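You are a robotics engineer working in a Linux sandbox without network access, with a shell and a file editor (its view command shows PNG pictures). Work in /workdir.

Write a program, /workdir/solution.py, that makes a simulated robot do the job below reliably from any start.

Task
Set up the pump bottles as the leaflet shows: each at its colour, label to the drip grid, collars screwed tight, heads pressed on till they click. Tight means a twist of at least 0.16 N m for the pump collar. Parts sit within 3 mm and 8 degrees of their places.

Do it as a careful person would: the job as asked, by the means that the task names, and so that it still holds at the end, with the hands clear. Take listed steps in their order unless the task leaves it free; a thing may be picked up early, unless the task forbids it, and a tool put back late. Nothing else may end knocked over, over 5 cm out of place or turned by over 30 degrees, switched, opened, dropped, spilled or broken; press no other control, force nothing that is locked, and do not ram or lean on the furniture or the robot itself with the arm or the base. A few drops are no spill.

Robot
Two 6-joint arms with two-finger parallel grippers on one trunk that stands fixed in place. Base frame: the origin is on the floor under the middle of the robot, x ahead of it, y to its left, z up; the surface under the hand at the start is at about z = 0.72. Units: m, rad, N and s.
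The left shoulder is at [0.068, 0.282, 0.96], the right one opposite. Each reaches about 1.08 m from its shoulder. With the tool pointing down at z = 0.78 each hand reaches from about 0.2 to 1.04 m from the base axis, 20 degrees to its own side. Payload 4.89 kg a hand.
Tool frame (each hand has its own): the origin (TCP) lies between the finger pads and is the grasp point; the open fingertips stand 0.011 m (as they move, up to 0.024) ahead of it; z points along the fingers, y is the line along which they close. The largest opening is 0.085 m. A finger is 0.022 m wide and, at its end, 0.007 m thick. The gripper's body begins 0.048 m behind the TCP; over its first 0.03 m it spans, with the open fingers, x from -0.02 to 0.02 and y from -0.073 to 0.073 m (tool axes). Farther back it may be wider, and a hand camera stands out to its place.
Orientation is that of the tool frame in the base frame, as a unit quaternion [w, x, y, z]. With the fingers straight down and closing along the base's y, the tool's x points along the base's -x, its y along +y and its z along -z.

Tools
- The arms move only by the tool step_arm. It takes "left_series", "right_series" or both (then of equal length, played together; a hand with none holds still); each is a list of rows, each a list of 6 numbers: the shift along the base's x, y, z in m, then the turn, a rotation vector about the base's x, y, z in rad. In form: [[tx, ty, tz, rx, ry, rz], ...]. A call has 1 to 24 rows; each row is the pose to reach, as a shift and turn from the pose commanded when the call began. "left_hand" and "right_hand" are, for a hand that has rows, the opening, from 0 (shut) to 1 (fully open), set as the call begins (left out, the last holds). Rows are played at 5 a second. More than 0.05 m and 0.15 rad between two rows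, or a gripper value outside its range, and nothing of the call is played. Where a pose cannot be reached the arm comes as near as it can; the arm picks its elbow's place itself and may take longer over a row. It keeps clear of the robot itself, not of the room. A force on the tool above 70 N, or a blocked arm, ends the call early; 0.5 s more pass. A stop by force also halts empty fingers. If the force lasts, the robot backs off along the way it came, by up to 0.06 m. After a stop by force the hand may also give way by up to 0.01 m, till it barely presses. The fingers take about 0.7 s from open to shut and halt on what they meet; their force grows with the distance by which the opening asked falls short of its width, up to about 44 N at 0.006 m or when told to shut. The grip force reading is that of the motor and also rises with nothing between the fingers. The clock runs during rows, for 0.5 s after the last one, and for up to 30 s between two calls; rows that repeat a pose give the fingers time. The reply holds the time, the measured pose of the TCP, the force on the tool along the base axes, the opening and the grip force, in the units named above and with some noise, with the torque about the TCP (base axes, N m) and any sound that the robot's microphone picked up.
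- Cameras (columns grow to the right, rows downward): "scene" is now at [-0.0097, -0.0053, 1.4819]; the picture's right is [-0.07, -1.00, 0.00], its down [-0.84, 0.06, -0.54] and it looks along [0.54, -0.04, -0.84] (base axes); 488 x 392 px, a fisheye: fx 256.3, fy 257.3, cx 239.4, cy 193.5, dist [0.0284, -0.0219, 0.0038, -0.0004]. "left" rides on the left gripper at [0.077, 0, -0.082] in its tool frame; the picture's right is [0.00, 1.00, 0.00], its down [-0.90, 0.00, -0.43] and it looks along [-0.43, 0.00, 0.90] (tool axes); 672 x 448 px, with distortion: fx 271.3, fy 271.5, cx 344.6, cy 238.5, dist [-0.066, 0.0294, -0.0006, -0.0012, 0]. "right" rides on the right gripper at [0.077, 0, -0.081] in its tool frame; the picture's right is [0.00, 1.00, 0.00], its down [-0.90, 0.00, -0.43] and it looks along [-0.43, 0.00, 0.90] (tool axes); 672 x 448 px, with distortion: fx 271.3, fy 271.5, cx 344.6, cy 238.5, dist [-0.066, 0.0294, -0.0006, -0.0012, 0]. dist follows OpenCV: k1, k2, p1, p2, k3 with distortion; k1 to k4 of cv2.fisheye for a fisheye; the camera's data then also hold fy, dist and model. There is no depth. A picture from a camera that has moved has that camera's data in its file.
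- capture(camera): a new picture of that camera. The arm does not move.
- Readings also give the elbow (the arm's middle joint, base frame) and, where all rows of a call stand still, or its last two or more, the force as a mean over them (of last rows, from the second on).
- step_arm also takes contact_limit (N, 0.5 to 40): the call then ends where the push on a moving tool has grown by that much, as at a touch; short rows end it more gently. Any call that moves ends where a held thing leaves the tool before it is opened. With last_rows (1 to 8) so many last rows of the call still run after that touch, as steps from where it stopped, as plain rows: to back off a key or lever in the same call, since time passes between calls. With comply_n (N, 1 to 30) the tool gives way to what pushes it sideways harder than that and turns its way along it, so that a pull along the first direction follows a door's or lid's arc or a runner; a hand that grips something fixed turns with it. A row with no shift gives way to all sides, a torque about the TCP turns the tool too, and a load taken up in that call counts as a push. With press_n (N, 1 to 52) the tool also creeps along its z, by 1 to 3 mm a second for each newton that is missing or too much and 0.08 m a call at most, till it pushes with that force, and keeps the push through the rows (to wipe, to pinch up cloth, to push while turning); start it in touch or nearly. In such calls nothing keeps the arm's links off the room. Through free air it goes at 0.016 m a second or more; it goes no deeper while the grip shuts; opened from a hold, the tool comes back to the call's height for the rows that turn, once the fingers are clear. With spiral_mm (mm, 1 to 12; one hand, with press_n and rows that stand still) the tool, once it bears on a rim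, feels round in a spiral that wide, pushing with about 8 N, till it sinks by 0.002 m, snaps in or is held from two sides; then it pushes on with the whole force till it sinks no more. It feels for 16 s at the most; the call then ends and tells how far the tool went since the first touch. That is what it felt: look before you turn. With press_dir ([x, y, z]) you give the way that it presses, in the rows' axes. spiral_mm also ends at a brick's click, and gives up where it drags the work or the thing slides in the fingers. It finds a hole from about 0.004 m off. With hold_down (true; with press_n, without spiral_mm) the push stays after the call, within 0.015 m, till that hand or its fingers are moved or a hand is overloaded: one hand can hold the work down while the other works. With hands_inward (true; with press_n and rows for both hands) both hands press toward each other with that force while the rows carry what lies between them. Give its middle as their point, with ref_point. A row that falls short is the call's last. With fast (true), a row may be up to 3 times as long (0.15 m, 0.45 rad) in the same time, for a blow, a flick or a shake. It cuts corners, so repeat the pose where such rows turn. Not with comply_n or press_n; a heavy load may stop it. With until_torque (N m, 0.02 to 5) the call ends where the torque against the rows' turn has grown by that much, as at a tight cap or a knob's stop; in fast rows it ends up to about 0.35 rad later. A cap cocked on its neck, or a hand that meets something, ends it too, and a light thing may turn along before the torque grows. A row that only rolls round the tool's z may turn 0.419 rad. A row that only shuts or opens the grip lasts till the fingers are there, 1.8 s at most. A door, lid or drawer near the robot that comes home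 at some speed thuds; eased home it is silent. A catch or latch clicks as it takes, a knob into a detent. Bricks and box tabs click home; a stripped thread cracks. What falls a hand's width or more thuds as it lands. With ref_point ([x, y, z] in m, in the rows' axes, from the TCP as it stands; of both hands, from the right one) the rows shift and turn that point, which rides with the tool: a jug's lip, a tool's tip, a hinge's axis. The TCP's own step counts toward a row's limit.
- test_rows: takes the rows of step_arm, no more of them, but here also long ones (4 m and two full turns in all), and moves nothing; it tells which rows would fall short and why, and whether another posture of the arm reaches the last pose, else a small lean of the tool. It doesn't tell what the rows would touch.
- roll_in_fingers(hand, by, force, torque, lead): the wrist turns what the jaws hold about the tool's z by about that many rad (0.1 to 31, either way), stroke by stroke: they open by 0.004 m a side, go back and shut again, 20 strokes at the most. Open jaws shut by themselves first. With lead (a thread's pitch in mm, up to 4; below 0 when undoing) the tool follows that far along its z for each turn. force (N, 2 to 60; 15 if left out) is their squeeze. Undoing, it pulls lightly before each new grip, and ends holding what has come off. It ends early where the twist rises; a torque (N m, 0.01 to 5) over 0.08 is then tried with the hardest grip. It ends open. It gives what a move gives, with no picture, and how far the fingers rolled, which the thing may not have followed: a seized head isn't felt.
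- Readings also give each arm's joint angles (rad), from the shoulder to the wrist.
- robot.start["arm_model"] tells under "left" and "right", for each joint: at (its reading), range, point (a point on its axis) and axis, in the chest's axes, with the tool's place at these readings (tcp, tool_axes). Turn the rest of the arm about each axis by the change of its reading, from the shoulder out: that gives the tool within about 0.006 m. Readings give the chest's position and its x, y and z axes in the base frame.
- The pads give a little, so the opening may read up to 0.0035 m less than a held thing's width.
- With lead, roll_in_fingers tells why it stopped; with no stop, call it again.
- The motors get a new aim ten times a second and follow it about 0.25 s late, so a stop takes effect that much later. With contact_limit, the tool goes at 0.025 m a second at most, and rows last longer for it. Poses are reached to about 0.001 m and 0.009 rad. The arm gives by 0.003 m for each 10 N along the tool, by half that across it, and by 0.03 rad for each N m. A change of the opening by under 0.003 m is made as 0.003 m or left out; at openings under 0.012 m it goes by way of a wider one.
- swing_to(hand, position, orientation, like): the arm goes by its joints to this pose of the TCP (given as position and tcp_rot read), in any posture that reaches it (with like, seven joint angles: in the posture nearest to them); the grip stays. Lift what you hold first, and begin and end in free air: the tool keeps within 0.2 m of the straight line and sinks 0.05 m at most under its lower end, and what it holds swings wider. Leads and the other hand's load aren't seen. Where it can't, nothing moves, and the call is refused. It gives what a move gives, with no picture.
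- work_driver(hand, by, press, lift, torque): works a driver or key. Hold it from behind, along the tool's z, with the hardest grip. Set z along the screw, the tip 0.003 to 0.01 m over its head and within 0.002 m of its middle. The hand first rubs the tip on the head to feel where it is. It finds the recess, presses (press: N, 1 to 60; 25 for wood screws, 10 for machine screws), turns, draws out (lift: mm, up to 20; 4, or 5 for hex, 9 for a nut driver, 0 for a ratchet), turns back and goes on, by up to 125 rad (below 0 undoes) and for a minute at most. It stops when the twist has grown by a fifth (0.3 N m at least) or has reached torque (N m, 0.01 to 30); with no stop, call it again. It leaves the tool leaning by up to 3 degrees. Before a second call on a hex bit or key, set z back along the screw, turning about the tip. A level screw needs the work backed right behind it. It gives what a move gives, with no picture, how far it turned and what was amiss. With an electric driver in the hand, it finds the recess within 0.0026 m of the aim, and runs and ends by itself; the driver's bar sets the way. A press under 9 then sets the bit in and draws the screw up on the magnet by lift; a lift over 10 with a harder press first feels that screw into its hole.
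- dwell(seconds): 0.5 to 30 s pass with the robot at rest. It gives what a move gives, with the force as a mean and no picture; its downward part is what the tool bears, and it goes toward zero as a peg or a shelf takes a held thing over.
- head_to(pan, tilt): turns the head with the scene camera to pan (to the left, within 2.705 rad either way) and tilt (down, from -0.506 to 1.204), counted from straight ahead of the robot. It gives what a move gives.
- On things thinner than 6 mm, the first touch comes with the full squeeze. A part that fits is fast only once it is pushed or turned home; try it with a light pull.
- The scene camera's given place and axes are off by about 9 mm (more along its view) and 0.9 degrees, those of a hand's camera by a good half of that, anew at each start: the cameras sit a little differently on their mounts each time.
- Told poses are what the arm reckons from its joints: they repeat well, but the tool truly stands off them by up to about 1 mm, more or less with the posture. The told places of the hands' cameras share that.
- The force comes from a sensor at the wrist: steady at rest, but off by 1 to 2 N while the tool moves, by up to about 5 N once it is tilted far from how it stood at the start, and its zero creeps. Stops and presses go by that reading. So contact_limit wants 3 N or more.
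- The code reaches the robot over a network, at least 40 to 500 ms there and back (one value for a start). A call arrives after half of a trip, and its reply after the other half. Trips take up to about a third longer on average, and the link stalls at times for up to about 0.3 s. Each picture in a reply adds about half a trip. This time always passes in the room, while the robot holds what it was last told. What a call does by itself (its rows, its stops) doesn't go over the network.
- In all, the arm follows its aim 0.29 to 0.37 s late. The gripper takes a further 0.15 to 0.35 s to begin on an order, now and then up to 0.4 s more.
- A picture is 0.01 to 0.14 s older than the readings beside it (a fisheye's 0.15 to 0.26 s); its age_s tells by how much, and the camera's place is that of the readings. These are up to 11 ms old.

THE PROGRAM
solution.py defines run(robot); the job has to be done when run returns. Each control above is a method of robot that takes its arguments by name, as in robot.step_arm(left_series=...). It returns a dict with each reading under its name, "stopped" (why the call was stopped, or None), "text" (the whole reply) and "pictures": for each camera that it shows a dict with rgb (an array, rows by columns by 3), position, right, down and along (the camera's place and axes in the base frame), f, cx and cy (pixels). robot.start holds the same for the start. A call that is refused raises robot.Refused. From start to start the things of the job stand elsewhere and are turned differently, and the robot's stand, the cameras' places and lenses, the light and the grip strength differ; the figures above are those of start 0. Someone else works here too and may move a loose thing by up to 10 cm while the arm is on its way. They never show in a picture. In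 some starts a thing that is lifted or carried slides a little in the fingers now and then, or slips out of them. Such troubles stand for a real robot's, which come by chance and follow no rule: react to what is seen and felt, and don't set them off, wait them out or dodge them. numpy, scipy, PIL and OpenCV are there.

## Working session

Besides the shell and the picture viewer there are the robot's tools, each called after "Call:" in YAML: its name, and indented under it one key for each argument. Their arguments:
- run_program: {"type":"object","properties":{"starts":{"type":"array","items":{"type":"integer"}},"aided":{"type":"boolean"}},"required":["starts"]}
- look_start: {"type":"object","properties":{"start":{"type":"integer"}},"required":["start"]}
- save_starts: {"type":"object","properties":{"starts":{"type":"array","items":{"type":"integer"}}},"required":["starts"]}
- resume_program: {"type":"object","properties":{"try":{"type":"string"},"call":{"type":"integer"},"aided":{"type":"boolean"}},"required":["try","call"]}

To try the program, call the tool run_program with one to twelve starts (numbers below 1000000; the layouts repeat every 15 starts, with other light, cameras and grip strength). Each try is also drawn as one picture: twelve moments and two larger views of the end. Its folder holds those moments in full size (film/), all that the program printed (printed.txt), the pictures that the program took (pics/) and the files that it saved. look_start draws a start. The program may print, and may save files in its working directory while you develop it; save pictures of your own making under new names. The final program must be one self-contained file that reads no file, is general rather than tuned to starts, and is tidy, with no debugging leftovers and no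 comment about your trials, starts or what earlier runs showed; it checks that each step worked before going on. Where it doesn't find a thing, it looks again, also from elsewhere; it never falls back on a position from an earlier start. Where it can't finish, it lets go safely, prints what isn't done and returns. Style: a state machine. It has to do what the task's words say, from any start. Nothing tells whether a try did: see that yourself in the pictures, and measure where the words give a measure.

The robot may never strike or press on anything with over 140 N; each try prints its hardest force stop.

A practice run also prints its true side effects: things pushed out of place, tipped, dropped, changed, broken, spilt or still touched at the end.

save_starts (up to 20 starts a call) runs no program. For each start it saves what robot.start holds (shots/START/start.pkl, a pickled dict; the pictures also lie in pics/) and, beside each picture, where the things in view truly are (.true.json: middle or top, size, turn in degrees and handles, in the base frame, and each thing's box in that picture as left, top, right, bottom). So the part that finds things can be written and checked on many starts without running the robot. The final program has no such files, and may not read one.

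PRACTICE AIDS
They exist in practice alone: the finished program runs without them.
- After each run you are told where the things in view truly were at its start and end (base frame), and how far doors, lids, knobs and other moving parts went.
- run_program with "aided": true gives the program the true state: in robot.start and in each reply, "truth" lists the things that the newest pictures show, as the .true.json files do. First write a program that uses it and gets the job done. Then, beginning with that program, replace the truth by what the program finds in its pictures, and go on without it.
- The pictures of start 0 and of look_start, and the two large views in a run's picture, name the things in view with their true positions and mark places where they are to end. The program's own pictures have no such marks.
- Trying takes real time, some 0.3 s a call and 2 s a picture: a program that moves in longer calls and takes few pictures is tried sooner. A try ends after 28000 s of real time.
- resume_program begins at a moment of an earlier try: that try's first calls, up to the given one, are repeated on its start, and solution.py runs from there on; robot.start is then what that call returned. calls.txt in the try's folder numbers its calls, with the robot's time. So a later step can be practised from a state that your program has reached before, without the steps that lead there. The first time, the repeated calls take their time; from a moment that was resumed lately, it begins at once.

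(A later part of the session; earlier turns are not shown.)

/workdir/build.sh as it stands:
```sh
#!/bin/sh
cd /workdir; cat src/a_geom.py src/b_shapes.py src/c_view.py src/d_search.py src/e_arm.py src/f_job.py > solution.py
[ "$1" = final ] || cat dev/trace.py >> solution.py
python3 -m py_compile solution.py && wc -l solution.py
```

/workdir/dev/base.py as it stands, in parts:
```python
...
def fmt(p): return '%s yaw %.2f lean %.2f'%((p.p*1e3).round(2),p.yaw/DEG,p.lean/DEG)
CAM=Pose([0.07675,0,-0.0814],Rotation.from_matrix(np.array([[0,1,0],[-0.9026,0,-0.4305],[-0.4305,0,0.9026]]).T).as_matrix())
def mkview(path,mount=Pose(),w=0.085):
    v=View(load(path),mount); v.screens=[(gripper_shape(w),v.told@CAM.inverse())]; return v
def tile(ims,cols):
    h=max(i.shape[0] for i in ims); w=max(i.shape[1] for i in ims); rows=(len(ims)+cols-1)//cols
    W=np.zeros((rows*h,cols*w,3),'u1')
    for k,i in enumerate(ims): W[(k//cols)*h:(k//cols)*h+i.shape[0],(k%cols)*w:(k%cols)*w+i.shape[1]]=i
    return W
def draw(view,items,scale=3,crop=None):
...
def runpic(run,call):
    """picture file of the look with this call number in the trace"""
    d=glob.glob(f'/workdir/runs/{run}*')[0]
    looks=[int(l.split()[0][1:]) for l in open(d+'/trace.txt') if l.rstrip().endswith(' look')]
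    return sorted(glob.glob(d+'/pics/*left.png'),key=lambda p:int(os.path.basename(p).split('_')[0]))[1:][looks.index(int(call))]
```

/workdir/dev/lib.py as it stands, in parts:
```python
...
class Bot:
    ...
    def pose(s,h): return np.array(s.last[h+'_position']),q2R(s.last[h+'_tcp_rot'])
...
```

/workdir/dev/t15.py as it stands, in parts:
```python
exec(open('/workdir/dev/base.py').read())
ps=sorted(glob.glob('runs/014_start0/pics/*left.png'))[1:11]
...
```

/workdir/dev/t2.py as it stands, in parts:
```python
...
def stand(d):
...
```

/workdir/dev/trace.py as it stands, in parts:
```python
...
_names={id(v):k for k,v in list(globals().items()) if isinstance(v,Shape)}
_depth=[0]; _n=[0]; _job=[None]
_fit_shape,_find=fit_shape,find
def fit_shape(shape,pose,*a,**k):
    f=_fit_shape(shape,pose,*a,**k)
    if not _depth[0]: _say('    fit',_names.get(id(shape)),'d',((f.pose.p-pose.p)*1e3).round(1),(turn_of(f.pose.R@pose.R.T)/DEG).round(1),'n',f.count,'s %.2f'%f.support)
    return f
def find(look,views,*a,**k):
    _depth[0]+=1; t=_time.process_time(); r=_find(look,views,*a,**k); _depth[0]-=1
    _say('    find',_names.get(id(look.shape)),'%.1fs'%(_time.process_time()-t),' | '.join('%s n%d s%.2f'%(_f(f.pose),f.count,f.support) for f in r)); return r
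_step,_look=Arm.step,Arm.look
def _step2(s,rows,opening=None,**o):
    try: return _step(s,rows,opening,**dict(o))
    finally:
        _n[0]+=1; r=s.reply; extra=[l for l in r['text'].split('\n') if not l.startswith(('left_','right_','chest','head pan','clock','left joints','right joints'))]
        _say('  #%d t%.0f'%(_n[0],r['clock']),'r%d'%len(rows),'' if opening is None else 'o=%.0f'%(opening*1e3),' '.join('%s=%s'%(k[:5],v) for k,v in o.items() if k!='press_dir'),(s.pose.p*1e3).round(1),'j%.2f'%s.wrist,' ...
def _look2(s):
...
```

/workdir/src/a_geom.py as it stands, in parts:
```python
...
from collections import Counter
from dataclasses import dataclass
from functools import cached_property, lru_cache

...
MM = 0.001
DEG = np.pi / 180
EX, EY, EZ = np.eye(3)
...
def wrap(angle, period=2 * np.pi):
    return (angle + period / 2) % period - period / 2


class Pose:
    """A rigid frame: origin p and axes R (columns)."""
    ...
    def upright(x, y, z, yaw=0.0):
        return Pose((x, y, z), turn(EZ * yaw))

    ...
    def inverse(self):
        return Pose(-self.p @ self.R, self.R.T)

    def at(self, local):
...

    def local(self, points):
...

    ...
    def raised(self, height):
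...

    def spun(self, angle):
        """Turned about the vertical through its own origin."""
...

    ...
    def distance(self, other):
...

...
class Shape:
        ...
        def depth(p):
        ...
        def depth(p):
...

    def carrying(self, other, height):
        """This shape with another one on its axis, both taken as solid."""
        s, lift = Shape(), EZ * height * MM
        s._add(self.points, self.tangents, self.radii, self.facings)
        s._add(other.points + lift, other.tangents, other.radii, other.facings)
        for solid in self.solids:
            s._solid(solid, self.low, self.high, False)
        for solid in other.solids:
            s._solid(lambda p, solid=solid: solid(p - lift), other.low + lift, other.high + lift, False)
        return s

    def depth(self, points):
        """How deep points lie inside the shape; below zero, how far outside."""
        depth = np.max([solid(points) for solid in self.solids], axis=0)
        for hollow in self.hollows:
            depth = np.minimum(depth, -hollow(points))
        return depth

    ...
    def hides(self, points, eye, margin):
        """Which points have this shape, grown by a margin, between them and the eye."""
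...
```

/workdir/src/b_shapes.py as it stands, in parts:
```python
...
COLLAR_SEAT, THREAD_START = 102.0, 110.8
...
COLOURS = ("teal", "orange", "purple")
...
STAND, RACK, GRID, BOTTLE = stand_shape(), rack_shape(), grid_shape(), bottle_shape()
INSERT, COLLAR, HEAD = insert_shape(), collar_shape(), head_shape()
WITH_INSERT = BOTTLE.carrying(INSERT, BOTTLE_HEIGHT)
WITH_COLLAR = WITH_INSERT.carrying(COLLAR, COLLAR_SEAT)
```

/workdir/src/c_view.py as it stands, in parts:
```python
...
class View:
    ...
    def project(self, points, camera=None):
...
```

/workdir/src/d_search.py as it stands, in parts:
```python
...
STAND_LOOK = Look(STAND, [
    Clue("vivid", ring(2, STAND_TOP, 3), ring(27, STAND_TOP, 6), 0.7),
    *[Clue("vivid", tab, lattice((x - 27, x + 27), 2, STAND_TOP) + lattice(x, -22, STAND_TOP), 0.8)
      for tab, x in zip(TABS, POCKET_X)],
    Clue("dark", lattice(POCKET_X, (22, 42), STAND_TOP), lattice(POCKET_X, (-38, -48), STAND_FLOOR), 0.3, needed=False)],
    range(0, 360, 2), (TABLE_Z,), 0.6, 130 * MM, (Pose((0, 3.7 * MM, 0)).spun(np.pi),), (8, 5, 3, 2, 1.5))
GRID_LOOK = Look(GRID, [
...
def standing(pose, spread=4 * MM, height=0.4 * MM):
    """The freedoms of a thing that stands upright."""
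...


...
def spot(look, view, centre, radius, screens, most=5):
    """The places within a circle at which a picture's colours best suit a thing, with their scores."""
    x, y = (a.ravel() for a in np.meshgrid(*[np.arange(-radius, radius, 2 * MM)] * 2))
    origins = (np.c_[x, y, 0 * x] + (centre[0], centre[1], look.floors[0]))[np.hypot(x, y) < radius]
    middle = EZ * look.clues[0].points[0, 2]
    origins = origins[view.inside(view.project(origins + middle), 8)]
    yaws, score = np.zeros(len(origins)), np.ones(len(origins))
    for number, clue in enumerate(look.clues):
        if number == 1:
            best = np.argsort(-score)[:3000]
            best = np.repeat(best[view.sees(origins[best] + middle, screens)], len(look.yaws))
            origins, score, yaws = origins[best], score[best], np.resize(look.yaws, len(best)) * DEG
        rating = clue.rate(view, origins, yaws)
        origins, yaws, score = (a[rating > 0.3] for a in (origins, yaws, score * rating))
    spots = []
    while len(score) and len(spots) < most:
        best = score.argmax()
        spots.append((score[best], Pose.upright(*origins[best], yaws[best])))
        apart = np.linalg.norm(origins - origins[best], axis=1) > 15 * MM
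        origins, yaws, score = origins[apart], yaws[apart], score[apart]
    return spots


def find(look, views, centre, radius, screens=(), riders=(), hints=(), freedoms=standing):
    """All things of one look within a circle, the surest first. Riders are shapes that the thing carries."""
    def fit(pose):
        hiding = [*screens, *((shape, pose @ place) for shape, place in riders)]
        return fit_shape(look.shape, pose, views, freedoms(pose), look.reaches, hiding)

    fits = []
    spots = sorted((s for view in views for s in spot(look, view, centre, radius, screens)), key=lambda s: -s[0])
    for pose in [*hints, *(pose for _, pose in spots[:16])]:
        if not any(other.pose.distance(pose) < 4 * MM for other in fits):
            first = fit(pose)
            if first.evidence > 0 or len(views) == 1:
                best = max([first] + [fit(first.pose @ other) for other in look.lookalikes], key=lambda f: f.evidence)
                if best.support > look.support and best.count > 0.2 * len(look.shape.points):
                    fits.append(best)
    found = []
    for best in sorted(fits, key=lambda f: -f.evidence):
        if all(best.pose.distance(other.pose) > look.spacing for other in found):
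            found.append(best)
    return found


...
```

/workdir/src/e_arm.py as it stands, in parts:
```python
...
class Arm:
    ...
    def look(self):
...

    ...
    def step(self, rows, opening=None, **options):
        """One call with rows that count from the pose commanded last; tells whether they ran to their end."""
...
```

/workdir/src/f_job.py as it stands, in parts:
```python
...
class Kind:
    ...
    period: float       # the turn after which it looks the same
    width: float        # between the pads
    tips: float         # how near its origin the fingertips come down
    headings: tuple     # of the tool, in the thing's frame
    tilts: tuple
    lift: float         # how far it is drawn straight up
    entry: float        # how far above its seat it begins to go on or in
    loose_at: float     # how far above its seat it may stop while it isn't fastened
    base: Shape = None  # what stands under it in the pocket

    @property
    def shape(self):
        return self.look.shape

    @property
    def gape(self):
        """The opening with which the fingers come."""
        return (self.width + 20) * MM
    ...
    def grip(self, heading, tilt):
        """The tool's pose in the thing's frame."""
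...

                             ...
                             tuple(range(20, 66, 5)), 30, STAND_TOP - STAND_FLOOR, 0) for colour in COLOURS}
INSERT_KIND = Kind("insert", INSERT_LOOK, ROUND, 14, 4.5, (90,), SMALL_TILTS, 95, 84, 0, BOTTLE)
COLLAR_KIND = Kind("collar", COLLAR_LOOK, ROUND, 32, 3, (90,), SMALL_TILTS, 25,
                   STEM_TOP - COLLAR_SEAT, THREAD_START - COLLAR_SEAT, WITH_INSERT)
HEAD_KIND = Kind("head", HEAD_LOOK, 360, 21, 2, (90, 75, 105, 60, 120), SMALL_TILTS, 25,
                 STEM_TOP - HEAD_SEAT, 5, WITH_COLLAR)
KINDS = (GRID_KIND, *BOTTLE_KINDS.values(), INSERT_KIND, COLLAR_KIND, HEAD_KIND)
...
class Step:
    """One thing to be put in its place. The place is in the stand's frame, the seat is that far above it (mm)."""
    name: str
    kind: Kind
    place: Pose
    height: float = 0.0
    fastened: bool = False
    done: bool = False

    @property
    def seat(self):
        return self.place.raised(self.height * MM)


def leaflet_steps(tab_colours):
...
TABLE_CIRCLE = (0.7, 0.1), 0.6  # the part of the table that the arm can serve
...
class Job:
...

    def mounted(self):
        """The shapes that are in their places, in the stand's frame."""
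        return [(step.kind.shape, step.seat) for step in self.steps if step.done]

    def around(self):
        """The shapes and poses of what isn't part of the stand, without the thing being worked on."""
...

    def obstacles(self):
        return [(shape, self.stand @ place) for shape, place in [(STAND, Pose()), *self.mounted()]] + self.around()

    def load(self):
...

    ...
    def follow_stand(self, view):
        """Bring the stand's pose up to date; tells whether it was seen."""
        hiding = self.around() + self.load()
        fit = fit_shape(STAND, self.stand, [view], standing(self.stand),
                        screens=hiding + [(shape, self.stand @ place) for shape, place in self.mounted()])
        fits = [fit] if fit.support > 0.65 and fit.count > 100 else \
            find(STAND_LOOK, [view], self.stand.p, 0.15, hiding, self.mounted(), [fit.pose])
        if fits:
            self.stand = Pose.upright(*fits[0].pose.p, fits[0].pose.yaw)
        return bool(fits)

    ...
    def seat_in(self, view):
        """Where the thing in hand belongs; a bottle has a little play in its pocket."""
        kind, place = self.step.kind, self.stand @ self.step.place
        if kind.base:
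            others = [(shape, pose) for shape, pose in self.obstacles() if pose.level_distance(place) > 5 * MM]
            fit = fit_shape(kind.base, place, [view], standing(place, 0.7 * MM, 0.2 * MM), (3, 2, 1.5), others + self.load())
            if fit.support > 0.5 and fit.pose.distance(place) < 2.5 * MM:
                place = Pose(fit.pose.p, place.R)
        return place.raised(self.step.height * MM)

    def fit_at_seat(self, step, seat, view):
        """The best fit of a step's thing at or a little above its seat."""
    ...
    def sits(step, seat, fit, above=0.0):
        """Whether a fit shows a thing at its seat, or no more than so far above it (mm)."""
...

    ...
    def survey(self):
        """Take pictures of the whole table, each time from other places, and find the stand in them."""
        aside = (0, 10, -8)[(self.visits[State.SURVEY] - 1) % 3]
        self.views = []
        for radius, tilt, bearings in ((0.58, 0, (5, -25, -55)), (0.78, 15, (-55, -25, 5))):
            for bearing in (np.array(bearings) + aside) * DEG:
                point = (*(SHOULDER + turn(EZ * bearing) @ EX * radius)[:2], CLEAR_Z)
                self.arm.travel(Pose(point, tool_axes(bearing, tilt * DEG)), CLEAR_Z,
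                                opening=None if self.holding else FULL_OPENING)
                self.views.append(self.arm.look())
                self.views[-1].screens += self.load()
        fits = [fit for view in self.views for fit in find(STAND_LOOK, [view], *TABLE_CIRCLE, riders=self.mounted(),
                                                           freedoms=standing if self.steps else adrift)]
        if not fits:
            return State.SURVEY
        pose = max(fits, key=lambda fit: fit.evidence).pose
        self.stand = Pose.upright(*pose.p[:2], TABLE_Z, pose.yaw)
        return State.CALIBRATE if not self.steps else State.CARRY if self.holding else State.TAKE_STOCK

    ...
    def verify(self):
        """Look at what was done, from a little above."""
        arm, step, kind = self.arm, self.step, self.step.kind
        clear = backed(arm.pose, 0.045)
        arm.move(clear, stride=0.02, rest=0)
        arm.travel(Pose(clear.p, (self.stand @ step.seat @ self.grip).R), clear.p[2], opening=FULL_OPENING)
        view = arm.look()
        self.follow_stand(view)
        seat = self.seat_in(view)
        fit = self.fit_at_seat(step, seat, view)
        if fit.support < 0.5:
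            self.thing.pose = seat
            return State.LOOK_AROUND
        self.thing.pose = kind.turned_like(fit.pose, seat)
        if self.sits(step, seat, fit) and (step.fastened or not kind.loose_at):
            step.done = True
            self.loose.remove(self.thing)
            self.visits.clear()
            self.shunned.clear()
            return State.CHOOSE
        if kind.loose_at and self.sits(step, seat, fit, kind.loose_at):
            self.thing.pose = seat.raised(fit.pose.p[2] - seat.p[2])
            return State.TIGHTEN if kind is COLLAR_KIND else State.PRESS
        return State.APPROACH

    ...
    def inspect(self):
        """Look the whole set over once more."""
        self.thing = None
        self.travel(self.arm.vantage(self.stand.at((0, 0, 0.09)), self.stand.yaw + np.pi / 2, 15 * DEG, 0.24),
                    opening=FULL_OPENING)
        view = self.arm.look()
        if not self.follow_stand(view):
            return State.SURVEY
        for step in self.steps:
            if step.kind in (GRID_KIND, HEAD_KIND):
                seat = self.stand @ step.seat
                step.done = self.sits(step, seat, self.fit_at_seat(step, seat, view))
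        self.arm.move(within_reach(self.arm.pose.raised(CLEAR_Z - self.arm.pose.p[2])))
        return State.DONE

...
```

View /tmp/m.png

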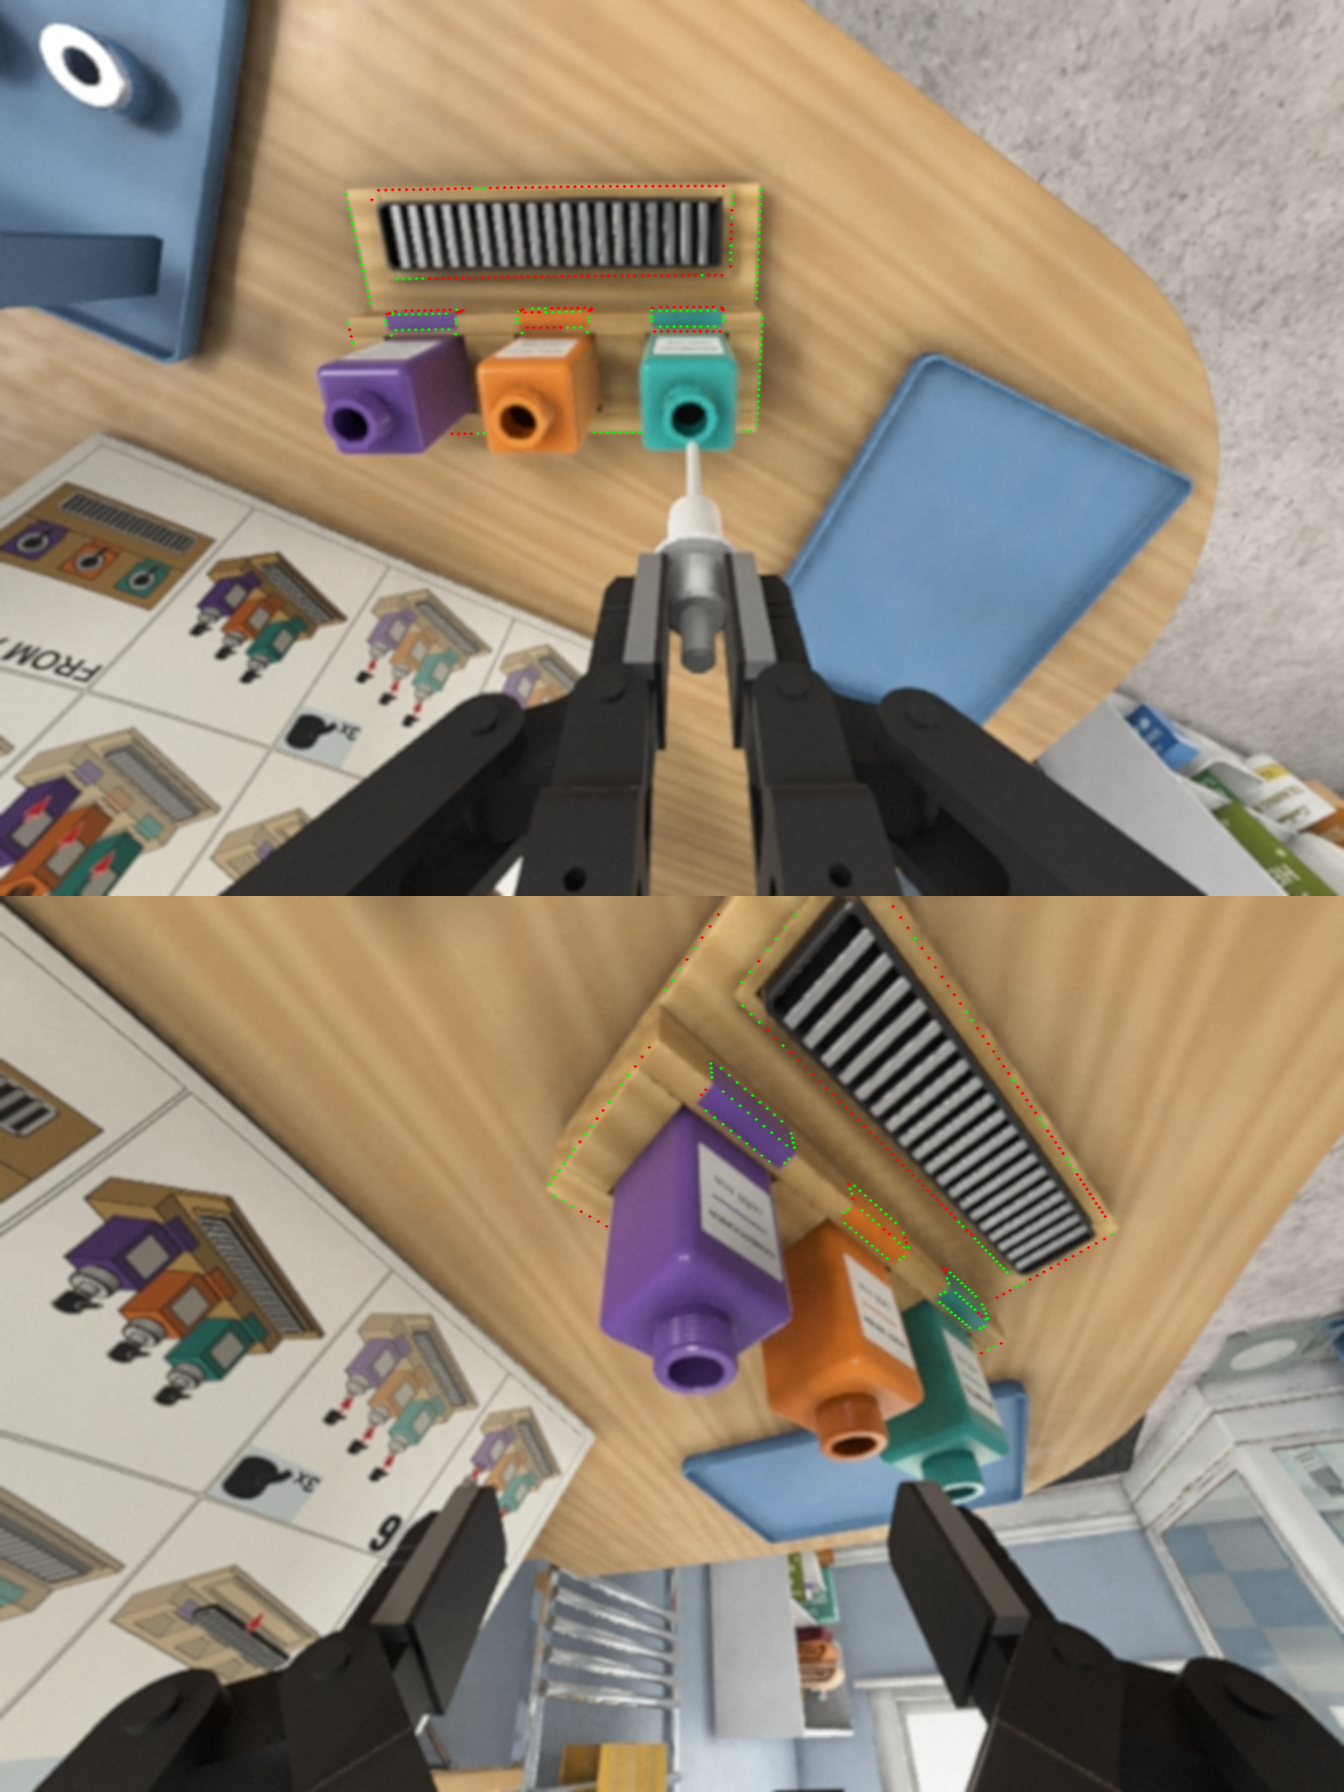

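```bash
cd /workdir && python3 - <<'E'
s=open('src/a_geom.py').read()
a=s.index('    def carrying(');b=s.index('    def depth(self, points)')
s=s[:a]+s[b:]
s=s.replace("from dataclasses import dataclass\n","from dataclasses import dataclass, replace\n")
s=s.rstrip('\n')+'''


class Assembly:
    """Shapes that move as one, each with its pose in their common frame."""

    def __init__(self, parts):
        self.parts = parts

    def edges(self, eye):
        edges = [shape.edges(place.local(eye)) for shape, place in self.parts]
        points = np.vstack([place.at(points) for (_, place), (points, _) in zip(self.parts, edges)])
        tangents = np.vstack([tangents @ place.R.T for (_, place), (_, tangents) in zip(self.parts, edges)])
        owners = np.repeat(np.arange(len(edges)), [len(points) for points, _ in edges])
        shown = np.ones(len(points), bool)
        for number, (shape, place) in enumerate(self.parts):
            others = shown & (owners != number)
            shown[others] = ~shape.hides(place.local(points[others]), place.local(eye), 0.6 * MM)
        return points[shown], tangents[shown]
'''
open('src/a_geom.py','w').write(s)

s=open('src/b_shapes.py').read()
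s=s[:s.index('WITH_INSERT')]
open('src/b_shapes.py','w').write(s)

s=open('src/d_search.py').read()
s=s.replace('''screens=(), riders=(), hints=(), freedoms=standing):
    """All things of one look within a circle, the surest first. Riders are shapes that the thing carries."""
    def fit(pose):
        hiding = [*screens, *((shape, pose @ place) for shape, place in riders)]
        return fit_shape(look.shape, pose, views, freedoms(pose), look.reaches, hiding)
''','''screens=(), hints=(), freedoms=standing):
    """All things of one look within a circle, the surest first. Hints are poses to try in any case."""
    def fit(pose):
        return fit_shape(look.shape, pose, views, freedoms(pose), look.reaches, screens)
''')
s=s.replace("best.count > 0.2 * len(look.shape.points)","best.count > 40")
s=s.replace("if first.evidence > 0 or len(views) == 1:","if first.evidence > 0:")
s=s.replace('''0.6, 130 * MM, (Pose((0, 3.7 * MM, 0)).spun(np.pi),), (8, 5, 3, 2, 1.5))''','''0.6, 130 * MM, reaches=(8, 5, 3, 2, 1.5))''')
# a flipped stand is a separate spot
s=s.replace('''        apart = np.linalg.norm(origins - origins[best], axis=1) > 15 * MM
''','''        apart = np.linalg.norm(origins - origins[best], axis=1) > 15 * MM
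        apart |= np.abs(wrap(yaws - yaws[best])) > 150 * DEG
''')
s=s.replace("if not any(other.pose.distance(pose) < 4 * MM for other in fits):","if not any(other.pose.distance(pose) < 4 * MM and other.support > look.support + 0.1 for other in fits):")
open('src/d_search.py','w').write(s)

s=open('src/f_job.py').read()
s=s.replace("    base: Shape = None  # what stands under it in the pocket\n","")
s=s.replace(", 95, 84, 0, BOTTLE)",", 95, 84, 0)").replace("THREAD_START - COLLAR_SEAT, WITH_INSERT)","THREAD_START - COLLAR_SEAT)").replace(", 5, WITH_COLLAR)",", 5)")
s=s.replace('''    done: bool = False

    @property
    def seat''','''    done: Pose = None   # where it was then seen to be

    @property
    def seat''')
s=s.replace('''    def mounted(self):
        """The shapes that are in their places, in the stand's frame."""
        return [(step.kind.shape, step.seat) for step in self.steps if step.done]
''','''    def assembly(self):
        """The stand with all that is in its place."""
        return Assembly([(STAND, Pose())] + [(step.kind.shape, step.done) for step in self.steps if step.done])
''')
s=s.replace("for shape, place in [(STAND, Pose()), *self.mounted()]] + self.around()","for shape, place in self.assembly().parts] + self.around()")
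a=s.index("        hiding = self.around() + self.load()");b=s.index("        if fits:\n            self.stand")
s=s[:a]+'''        look, hiding = replace(STAND_LOOK, shape=self.assembly()), self.around() + self.load()
        fit = fit_shape(look.shape, self.stand, [view], standing(self.stand), screens=hiding)
        fits = [fit] if fit.support > 0.7 and fit.count > 150 else find(look, [view], self.stand.p, 0.15, hiding, [fit.pose])
'''+s[b:]
s=s.replace('''        kind, place = self.step.kind, self.stand @ self.step.place
        if kind.base:
''','''        place = self.stand @ self.step.place
        stack = [(step.kind.shape, Pose(EZ * step.height * MM)) for step in self.steps
                 if step.done and step.place is self.step.place]
        if stack:
''')
s=s.replace("fit = fit_shape(kind.base, place, [view], standing(place, 0.7 * MM, 0.2 * MM), (3, 2, 1.5), others + self.load())",
"fit = fit_shape(Assembly(stack), place, [view], standing(place, 0.7 * MM, 0.2 * MM), (3, 2, 1.5),\n                            others + self.load())")
s=s.replace('''        fits = [fit for view in self.views for fit in find(STAND_LOOK, [view], *TABLE_CIRCLE, riders=self.mounted(),
                                                           freedoms=standing if self.steps else adrift)]
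''','''        look, freedoms = replace(STAND_LOOK, shape=self.assembly()), standing if self.steps else adrift
        fits = [fit for view in self.views for fit in find(look, [view], *TABLE_CIRCLE, freedoms=freedoms)]
''')
s=s.replace("            step.done = True\n","            step.done = self.stand.inverse() @ Pose.upright(*self.thing.pose.p, self.thing.pose.yaw)\n")
s=s.replace('''                step.done = self.sits(step, seat, self.fit_at_seat(step, seat, view))
''','''                if not self.sits(step, seat, self.fit_at_seat(step, seat, view)):
                    step.done = None
''')
open('src/f_job.py','w').write(s)
s=open('dev/trace.py').read()
s=s.replace("_names.get(id(shape))","_nm(shape)").replace("_names.get(id(look.shape))","_nm(look.shape)")
s=s.replace("_depth=[0];","def _nm(s): return _names.get(id(s)) or _names[id(s.parts[0][0])]+'+%d'%(len(s.parts)-1)\n_depth=[0];")
s=s.replace("' '.join(extra)[:200]","' '.join(extra).replace('(left hand)','').replace('the force on the tool changed by as much as was asked','touch')[:150]")
open('dev/trace.py','w').write(s)
E
./build.sh; cat > dev/t16.py <<'E'
exec(open('/workdir/dev/base.py').read()); exec(open('/workdir/src/f_job.py').read())
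mp,mR,sp,sR=pickle.load(open('/tmp/mo0.pkl','rb')); S=Pose(sp,sR)
st=leaflet_steps(COLOURS)
for f,w in ((103,0.0137),(94,0.085),(107,.0137),(113,.0137)):
    v=mkview(runpic('015',f),Pose(mp,mR),w)
    A=Assembly([(STAND,Pose())]+[(s.kind.shape,s.seat) for s in st[:4]]); t=time.time()
    fit=fit_shape(A,S,[v],standing(S)); print(fit.support,fit.count,time.time()-t); t=time.time()
    print([(fmt(f.pose),f.support) for f in find(replace(STAND_LOOK,shape=A),[v],S.p+(0.05,0.03,0),0.15)],time.time()-t)
E
python3 dev/t16.py; sed -n '/SEAT 1 orange/,/APPROACH 1 insert/p' runs/015_start0/trace.txt | grep -E "conta=4|plan|^[A-Z]|find" | cut -c1-130
```

```text
1476 solution.py
0.7542561065877128 1351 0.10030674934387207
[('[716.89 119.55 719.91] yaw -105.32 lean 0.00', np.float64(0.7475943745373798))] 1.3338968753814697
0.8025316455696202 1185 0.11508417129516602
[] 1.4081902503967285
0.671090047393365 1055 0.16742181777954102
[] 0.24527573585510254
0.816072908036454 1207 0.09919500350952148
[('[717.02 119.4  719.94] yaw -105.23 lean 0.00', np.float64(0.8170529801324503))] 1.0836241245269775
SEAT 1 orange bottle at its tab
  #52 t139 r7  conta=4 [742.6 109.2 864.3] j0.72 F [-1.2, 1.3, 0.8] Tz -0.07 o23.6 
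  #53 t142 r7  conta=4 [742.9 109.1 858. ] j0.72 F [-1.2, 1.5, 1.5] Tz -0.06 o23.6 stopped in row 6 (left hand): the force on the 
VERIFY 1 orange bottle at its tab
CHOOSE 1 orange bottle at its tab
APPROACH 1 teal bottle at its tab
    plan 0.0s [1029.   299.8  724.1] y-128.9 l0.0 heading 1 tilt 20 stretch 0.790
    find BOTTLE 0.5s [1030.2  300.1  724.2] y-129.1 l0.0 n245 s0.85
GRASP 1 teal bottle at its tab
CARRY 1 teal bottle at its tab
SEAT 1 teal bottle at its tab
  #71 t175 r7  conta=4 [762.3 181.8 863.1] j0.60 F [-0.8, 1.5, 0.6] Tz -0.07 o23.6 
  #72 t177 r7  conta=4 [762.2 181.9 857.4] j0.60 F [-0.8, 2.0, 1.2] Tz -0.09 o23.6 stopped in row 6 (left hand): the force on the 
VERIFY 1 teal bottle at its tab
CHOOSE 1 teal bottle at its tab
APPROACH 1 purple bottle at its tab
    plan 0.0s [1075.1  356.5  723.9] y-127.5 l0.0 heading 3 tilt 30 stretch 0.794
    find BOTTLE 0.5s [1076.   357.2  724.1] y-128.8 l0.0 n245 s0.83
GRASP 1 purple bottle at its tab
CARRY 1 purple bottle at its tab
SEAT 1 purple bottle at its tab
    find STAND 1.2s [716.6 120.4 719.5] y-105.4 l0.0 n288 s0.60
  #89 t211 r7  conta=4 [721.5  36.1 863.2] j0.83 F [-1.2, 1.6, 0.5] Tz -0.12 o23.6 
  #90 t213 r7  conta=4 [721.3  36.  858.1] j0.83 F [-1.5, 1.8, 1.6] Tz -0.15 o23.6 stopped in row 6 (left hand): the force on the 
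VERIFY 1 purple bottle at its tab
    find STAND 1.7s 
CHOOSE 1 purple bottle at its tab
APPROACH 1 insert in the teal bottle
```

Call:
run_program:
  starts: [0,13,3]

```text
start 0: the program ran to its end; ended at 521 s after 212 calls; force stops 0; side effects: none; picture: runs/016_start0/film.png
truly, at the start (base frame, m): bamboo bottle stand middle [0.717, 0.12, 0.74], turned -105.0 degrees; teal bottle middle [1.03, 0.301, 0.781], turned -129.0 degrees; pump insert middle [0.604, -0.129, 0.786], turned -134.0 degrees; orange bottle middle [0.984, 0.244, 0.781], turned -129.0 degrees; pump insert middle [0.559, -0.176, 0.786], turned -134.0 degrees; purple bottle middle [1.075, 0.357, 0.781], turned -129.0 degrees; pump insert middle [0.513, -0.222, 0.786], turned -134.0 degrees; drip grid middle [0.936, 0.376, 0.731], turned -129.0 degrees; pump collar middle [0.542, -0.064, 0.732], turned -134.0 degrees; pump head middle [0.485, -0.009, 0.733], turned -134.0 degrees; pump collar middle [0.509, -0.116, 0.732], turned 106.0 degrees; pump head middle [0.437, -0.057, 0.733], turned -134.0 degrees; pump collar middle [0.447, -0.162, 0.732], turned -134.0 degrees; pump head middle [0.39, -0.106, 0.733], turned -134.0 degrees; pump parts tray middle [0.498, -0.116, 0.766], turned -134.0 degrees
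truly, at the end (base frame, m): bamboo bottle stand middle [0.717, 0.12, 0.74], turned -105.0 degrees; teal bottle middle [0.767, 0.184, 0.789], turned -105.0 degrees; pump insert middle [0.767, 0.184, 0.819], turned -118.0 degrees; orange bottle middle [0.748, 0.112, 0.789], turned -106.0 degrees; pump insert middle [0.559, -0.176, 0.786], turned -134.0 degrees; purple bottle middle [0.728, 0.04, 0.789], turned -106.0 degrees; pump insert middle [0.513, -0.222, 0.786], turned -134.0 degrees; drip grid middle [0.675, 0.131, 0.739], turned -105.0 degrees; pump collar middle [0.542, -0.064, 0.732], turned -134.0 degrees; pump head middle [0.485, -0.009, 0.733], turned -134.0 degrees; pump collar middle [0.509, -0.116, 0.732], turned 106.0 degrees; pump head middle [0.437, -0.057, 0.733], turned -134.0 degrees; pump collar middle [0.447, -0.162, 0.732], turned -134.0 degrees; pump head middle [0.39, -0.106, 0.733], turned -134.0 degrees; empty bottle tray middle [0.983, 0.338, 0.728], turned -129.0 degrees; pump bottle leaflet middle [0.92, -0.138, 0.853], turned -135.0 degrees
Not done: insert in the teal bottle; insert in the orange bottle; insert in the purple bottle; collar tight on the teal bottle; collar tight on the orange bottle; collar tight on the purple bottle; head clicked onto the teal bottle; head clicked onto the orange bottle; head clicked onto the purple bottle

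start 13: the program ran to its end; ended at 468 s after 237 calls; force stops 0; side effects: none; picture: runs/016_start13/film.png
truly, at the start (base frame, m): bamboo bottle stand middle [0.71, 0.115, 0.74], turned -115.0 degrees; teal bottle middle [0.975, 0.305, 0.781], turned -135.0 degrees; pump insert middle [0.568, -0.101, 0.786], turned -135.0 degrees; orange bottle middle [0.924, 0.253, 0.781], turned -135.0 degrees; pump insert middle [0.522, -0.147, 0.786], turned -135.0 degrees; purple bottle middle [1.026, 0.357, 0.781], turned -135.0 degrees; pump insert middle [0.476, -0.193, 0.786], turned -135.0 degrees; drip grid middle [0.889, 0.389, 0.731], turned -135.0 degrees; pump collar middle [0.506, -0.035, 0.732], turned -135.0 degrees; pump head middle [0.45, 0.021, 0.733], turned -135.0 degrees; pump collar middle [0.458, -0.083, 0.732], turned -135.0 degrees; pump head middle [0.402, -0.027, 0.733], turned -135.0 degrees; pump collar middle [0.41, -0.131, 0.732], turned -135.0 degrees; pump head middle [0.354, -0.075, 0.733], turned -135.0 degrees; pump bottle leaflet middle [0.884, -0.096, 0.853], turned -130.0 degrees; pump parts tray middle [0.462, -0.087, 0.766], turned -135.0 degrees
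truly, at the end (base frame, m): bamboo bottle stand middle [0.71, 0.115, 0.74], turned -115.0 degrees; teal bottle middle [0.772, 0.17, 0.789], turned -115.0 degrees; pump insert middle [0.772, 0.17, 0.819], turned 158.0 degrees; orange bottle middle [0.74, 0.102, 0.789], turned -115.0 degrees; pump insert middle [0.522, -0.147, 0.786], turned -135.0 degrees; purple bottle middle [0.708, 0.034, 0.789], turned -116.0 degrees; pump insert middle [0.476, -0.193, 0.786], turned -135.0 degrees; drip grid middle [0.672, 0.134, 0.739], turned -115.0 degrees; pump collar middle [0.506, -0.035, 0.732], turned -135.0 degrees; pump head middle [0.45, 0.021, 0.733], turned -135.0 degrees; pump collar middle [0.458, -0.083, 0.732], turned -135.0 degrees; pump head middle [0.402, -0.027, 0.733], turned -135.0 degrees; pump collar middle [0.41, -0.131, 0.732], turned -135.0 degrees; pump head middle [0.354, -0.075, 0.733], turned -135.0 degrees; pump bottle leaflet middle [0.884, -0.096, 0.853], turned -130.0 degrees; empty bottle tray middle [0.932, 0.347, 0.728], turned -135.0 degrees
Not done: insert in the teal bottle; insert in the orange bottle; insert in the purple bottle; collar tight on the teal bottle; collar tight on the orange bottle; collar tight on the purple bottle; head clicked onto the teal bottle; head clicked onto the orange bottle; head clicked onto the purple bottle

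start 3: the program ran to its end; ended at 605 s after 259 calls; force stops 0; side effects: none; picture: runs/016_start3/film.png
truly, at the start (base frame, m): bamboo bottle stand middle [0.767, 0.151, 0.74], turned -136.0 degrees; teal bottle middle [1.069, 0.352, 0.781], turned -134.0 degrees; pump insert middle [0.674, -0.062, 0.786], turned -132.0 degrees; orange bottle middle [1.018, 0.3, 0.781], turned -134.0 degrees; pump insert middle [0.631, -0.11, 0.786], turned -132.0 degrees; purple bottle middle [1.119, 0.405, 0.781], turned -134.0 degrees; pump insert middle [0.588, -0.159, 0.786], turned -132.0 degrees; drip grid middle [0.983, 0.436, 0.731], turned -134.0 degrees; pump collar middle [0.609, 0.001, 0.732], turned -132.0 degrees; pump head middle [0.55, 0.053, 0.733], turned -132.0 degrees; pump collar middle [0.565, -0.029, 0.732], turned -21.0 degrees; pump head middle [0.504, 0.003, 0.733], turned -132.0 degrees; pump collar middle [0.519, -0.101, 0.732], turned -132.0 degrees; pump head middle [0.459, -0.048, 0.733], turned -132.0 degrees; pump parts tray middle [0.568, -0.054, 0.766], turned -132.0 degrees
truly, at the end (base frame, m): bamboo bottle stand middle [0.767, 0.151, 0.74], turned -136.0 degrees; teal bottle middle [0.844, 0.18, 0.789], turned -137.0 degrees; pump insert middle [0.788, 0.127, 0.819], turned 60.0 degrees; orange bottle middle [0.789, 0.128, 0.789], turned -136.0 degrees; pump insert middle [0.843, 0.18, 0.819], turned -148.0 degrees; purple bottle middle [0.735, 0.076, 0.789], turned -137.0 degrees; pump insert middle [0.588, -0.159, 0.786], turned -132.0 degrees; drip grid middle [0.737, 0.182, 0.739], turned -136.0 degrees; pump collar middle [0.609, 0.001, 0.732], turned -132.0 degrees; pump head middle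 [0.55, 0.053, 0.733], turned -132.0 degrees; pump collar middle [0.565, -0.029, 0.732], turned -21.0 degrees; pump head middle [0.504, 0.003, 0.733], turned -132.0 degrees; pump collar middle [0.519, -0.101, 0.732], turned -132.0 degrees; pump head middle [0.459, -0.048, 0.733], turned -132.0 degrees; pump bottle leaflet middle [1.042, -0.012, 0.853], turned -127.0 degrees; pump parts tray middle [0.568, -0.054, 0.766], turned -132.0 degrees
Not done: insert in the orange bottle; insert in the purple bottle; collar tight on the teal bottle; collar tight on the orange bottle; collar tight on the purple bottle; head clicked onto the teal bottle; head clicked onto the orange bottle; head clicked onto the purple bottle
```

```bash
cd /workdir && sed -n '/SEAT 1 insert/,$p' runs/016_start0/trace.txt | cut -c1-150 | head -42; grep -A12 "^VERIFY . insert" runs/016_start3/trace.txt | grep "fit INS" | head -9
```

```text
SEAT 1 insert in the teal bottle
  #105 t239 r3   [767.  183.6 968.2] j-0.13 F [-0.1, 0.6, 0.2] Tz 0.02 o13.7 
  #106 look
    fit INSERT d [ 0. -0. -0.] [-0.  0.  0.] n 108 s 0.81
    fit INSERT d [ 0.9 -0.2 -0.9] [-0.1 -0.2 -0. ] n 109 s 0.85
    fit STAND+4 d [ 0.2 -0.3 -0. ] [0. 0. 0.] n 1289 s 0.82
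    fit BOTTLE+0 d [-0.1  0.3  0. ] [ 0.   0.  -0.7] n 219 s 0.95
  #107 t242 r4   [768.  183.5 960.5] j-0.13 F [-0.4, 0.4, 0.4] Tz 0.02 o13.7 
  #108 t247 r21  conta=4 [768.1 183.5 879.7] j-0.13 F [-0.3, 0.4, 0.4] Tz 0.02 o13.7 
  #109 t249 r7  conta=4 [768.2 183.7 874.6] j-0.13 F [-0.5, 0.4, 0.9] Tz 0.02 o13.7 stopped in row 5 : touch; the commanded pose now lies on the row's
  #110 t250 r1 o=24  [768.2 183.7 874.7] j-0.13 F [-0.4, 0.3, 0.4] Tz 0.02 o24.3 
VERIFY 1 insert in the teal bottle
  #111 t252 r3   [767.6 183.6 919.5] j-0.13 F [0.3, 0.2, 0.0] Tz 0.00 o24.3 
  #112 t255 r5 o=85  [767.7 183.6 919.5] j-0.13 F [-0.2, 0.3, -0.4] Tz -0.01 o85.1 
  #113 look
    fit STAND+4 d [-0.2  0.4  0.1] [0.  0.  0.1] n 1292 s 0.72
    fit BOTTLE+0 d [-0.   0.1  0. ] [ 0.   0.  -0.6] n 232 s 0.59
    fit INSERT d [ 0.  -0.3  1.5] [ 0.1  0.  -0. ] n 118 s 0.85
    fit INSERT d [-0.8 -0.1 -1.2] [ 0.  -0.1 -0. ] n 118 s 0.93
    fit INSERT d [-1.5  0.1 -4.1] [ 0.  -0.2  0. ] n 118 s 0.94
APPROACH 2 insert in the teal bottle
    plan 0.1s [766.2 183.8 850.5] y-105.3 l0.2 heading -15 tilt 0 stretch 0.652
  #114 t258 r5 o=34  [766.6 184.7 919.6] j-0.13 F [0.1, 0.2, 0.1] Tz 0.00 o34.4 
  #115 look
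    find INSERT 0.1s [766.  184.  850.5] y-105.2 l0.2 n118 s0.86
GRASP 2 insert in the teal bottle
  #116 t260 r2   [765.3 183.7 914.7] j-0.12 F [-0.2, 0.4, 0.0] Tz 0.01 o34.4 
  #117 t264 r10  conta=5 [765.4 183.7 878.6] j-0.12 F [-0.1, 0.4, 0.4] Tz 0.01 o34.4 
  #118 look
    fit INSERT d [ 0.6 -0.2 -1.7] [-0.  -0.   0.1] n 232 s 0.71
  #119 t266 r3   [766.5 184.4 877.7] j-0.13 F [-0.1, 0.5, 0.7] Tz 0.01 o34.4 
  #120 t268 r1 o=0  [766.4 184.2 877.9] j-0.12 F [-0.2, 0.3, 0.3] Tz 0.00 o13.7 
  #121 t270 r7   [766.5 184.2 973.1] j-0.12 F [0.1, 0.7, -0.5] Tz -0.01 o13.7 
CARRY 2 insert in the teal bottle
  #122 t272 r5   [767.6 184.3 989.5] j-0.13 F [-0.4, 0.5, -0.5] Tz 0.00 o13.7 
  #123 look
    fit INSERT d [ 0.4 -0.6  0. ] [-0.3  0.1 -0. ] n 109 s 0.75
    fit INSERT d [ 1.7 -0.9 -1.4] [-1.  -2.8 -0.2] n 107 s 0.86
    fit STAND+4 d [-0.   0.  -0.2] [ 0.   0.  -0.1] n 1309 s 0.81
SEAT 2 insert in the teal bottle
  #124 t274 r3   [767.1 183.4 969.6] j-0.12 F [0.1, 0.2, -0.3] Tz 0.00 o13.7 
  #125 look
    fit INSERT d [-0.3  0.3  0.1] [-0.1  0.1  0. ] n 118 s 0.79
    fit INSERT d [-0.9  0.9 -2.7] [-0.2  0.   0. ] n 118 s 0.92
    fit INSERT d [ 0.2 -0.   0.4] [0. 0. 0.] n 118 s 0.38
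    fit INSERT d [-0.  -0.1  1.3] [-0.   0.1 -0. ] n 118 s 0.89
    fit INSERT d [-0.6  0.3 -1.6] [-0.1  0.   0. ] n 118 s 0.93
    fit INSERT d [-0.6  0.3 -1.2] [-0.1 -0.   0. ] n 118 s 0.53
    fit INSERT d [0.  0.2 0.9] [-0.1  0.2  0. ] n 118 s 0.88
    fit INSERT d [-0.5  0.7 -2. ] [-0.1  0.1  0. ] n 118 s 0.95
    fit INSERT d [ 0.1  0.1 -0.2] [-0.  0.  0.] n 118 s 0.36
```

```bash
cd /workdir && cat > dev/t17.py <<'E'
exec(open('/workdir/dev/base.py').read()); exec(open('/workdir/src/f_job.py').read())
mp,mR,sp,sR=pickle.load(open('/tmp/mo0.pkl','rb')); S=Pose(sp,sR); M=Pose(mp,mR)
st=leaflet_steps(COLOURS); ims=[]
v=mkview(runpic('016_start0',113),M); B=S@st[4].place
A=Assembly([(BOTTLE,Pose()),(INSERT,Pose(EZ*.114))])
f=fit_shape(BOTTLE,B,[v],standing(B,1*MM,.1*MM),screens=[(INSERT,B.raised(.114)),(STAND,S)]); print(f.support,fmt(f.pose)); B=f.pose
ims.append(draw(v,[(A,B)],scale=7,crop=(300,225,400,335)))
v=mkview(runpic('016_start0',118),M,.0344)
ims.append(draw(v,[(A,B)],scale=5,crop=(280,220,420,374)))
cv2.imwrite('/tmp/m.png',tile(ims,2)[...,::-1])
E
python3 dev/t17.py
```

```text
0.9487179487179487 [767.51 183.59 732.28] yaw -105.93 lean 0.00
```

View /tmp/m.png

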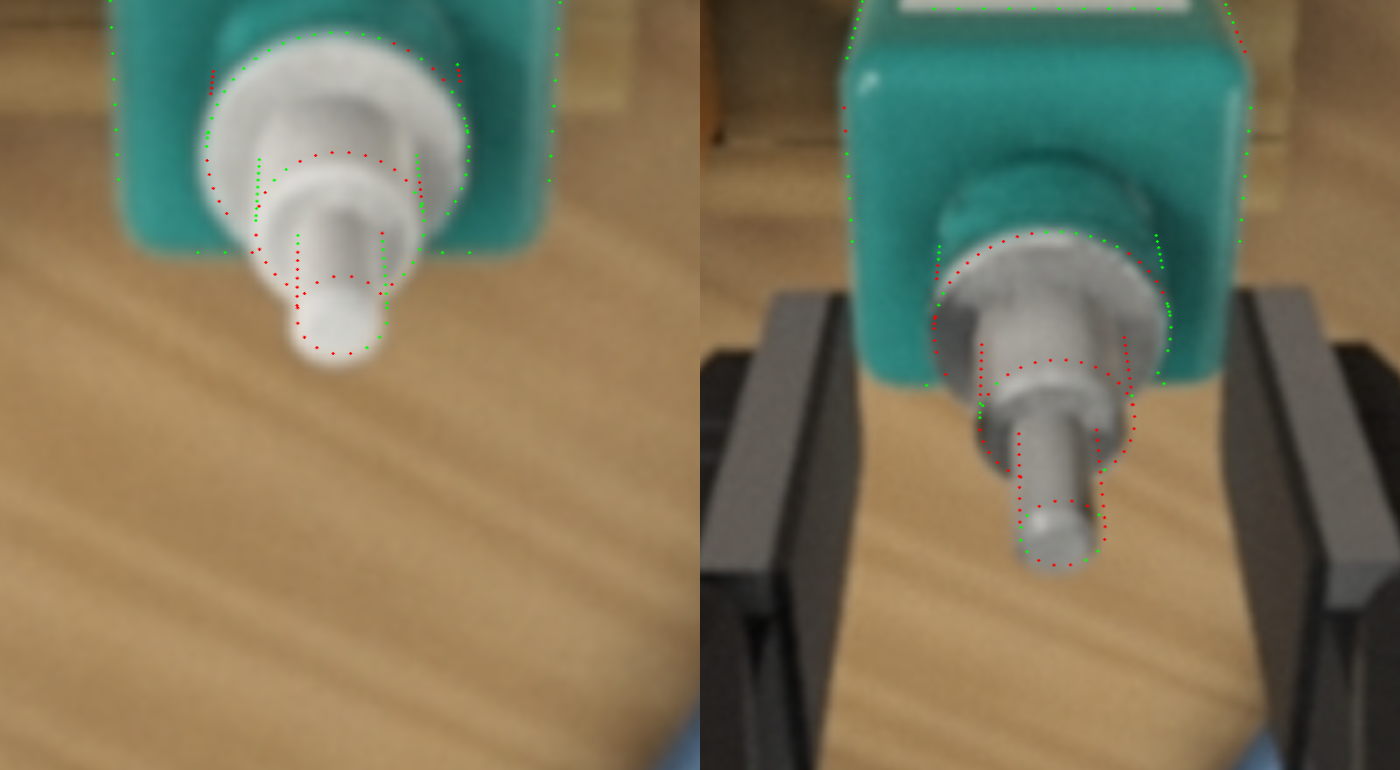

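```bash
cd /workdir && cat > dev/t17.py <<'E'
exec(open('/workdir/dev/base.py').read()); exec(open('/workdir/src/f_job.py').read())
mp,mR,sp,sR=pickle.load(open('/tmp/mo0.pkl','rb')); S=Pose(sp,sR); M=Pose(mp,mR)
ims=[]
for c in (104,106):
    v=mkview(runpic('016_start0',c if c==106 else 104),M,.0137); T=v.told@CAM.inverse()
    P=T@INSERT_KIND.grip(np.pi/2,0).inverse()
    f=fit_shape(INSERT,P,[v],standing(P,.5*MM,.1*MM)); print(f.support,(f.pose.p-P.p)*1e3); P=f.pose
    im=draw(v,[(INSERT,P)],scale=7,crop=(305,205,390,345))
    for z in (-84,-80,-40,-35,-30,-25):
        q=(v.project(P.at((0,0,z*MM)))-(305,205)+.5)*7; cv2.putText(im,'- %d'%z,(int(q[0])+90,int(q[1])+4),0,.5,(255,255,0),1)
    ims.append(im)
cv2.imwrite('/tmp/m.png',tile(ims,2)[...,::-1])
E
grep -B3 -A1 "SEAT 1 insert" runs/016_start0/trace.txt | cut -c1-80; grep -n " look" runs/016_start0/trace.txt | sed -n '28,36p' | tr '\n' ' '; python3 dev/t17.py
```

```text
    fit INSERT d [ 0.1 -0.4  0. ] [-0.1  0.  -0. ] n 108 s 0.79
    fit INSERT d [ 1.3 -0.7 -0.8] [-0.3 -0.8 -0. ] n 110 s 0.86
    fit STAND+4 d [ 0.3 -0.3 -0.3] [ 0.  0. -0.] n 1302 s 0.77
SEAT 1 insert in the teal bottle
  #105 t239 r3   [767.  183.6 968.2] j-0.13 F [-0.1, 0.6, 0.2] Tz 0.02 o13.7 
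178:  #86 look 184:  #88 look 195:  #95 look 204:  #97 look 209:  #100 look 215:  #104 look 221:  #106 look 233:  #113 look 242:  #115 look 0.7181818181818181 [0.31358277 0.09536442 0.00799315]
0.7090909090909091 [0.26691235 0.13462589 0.00663845]
```

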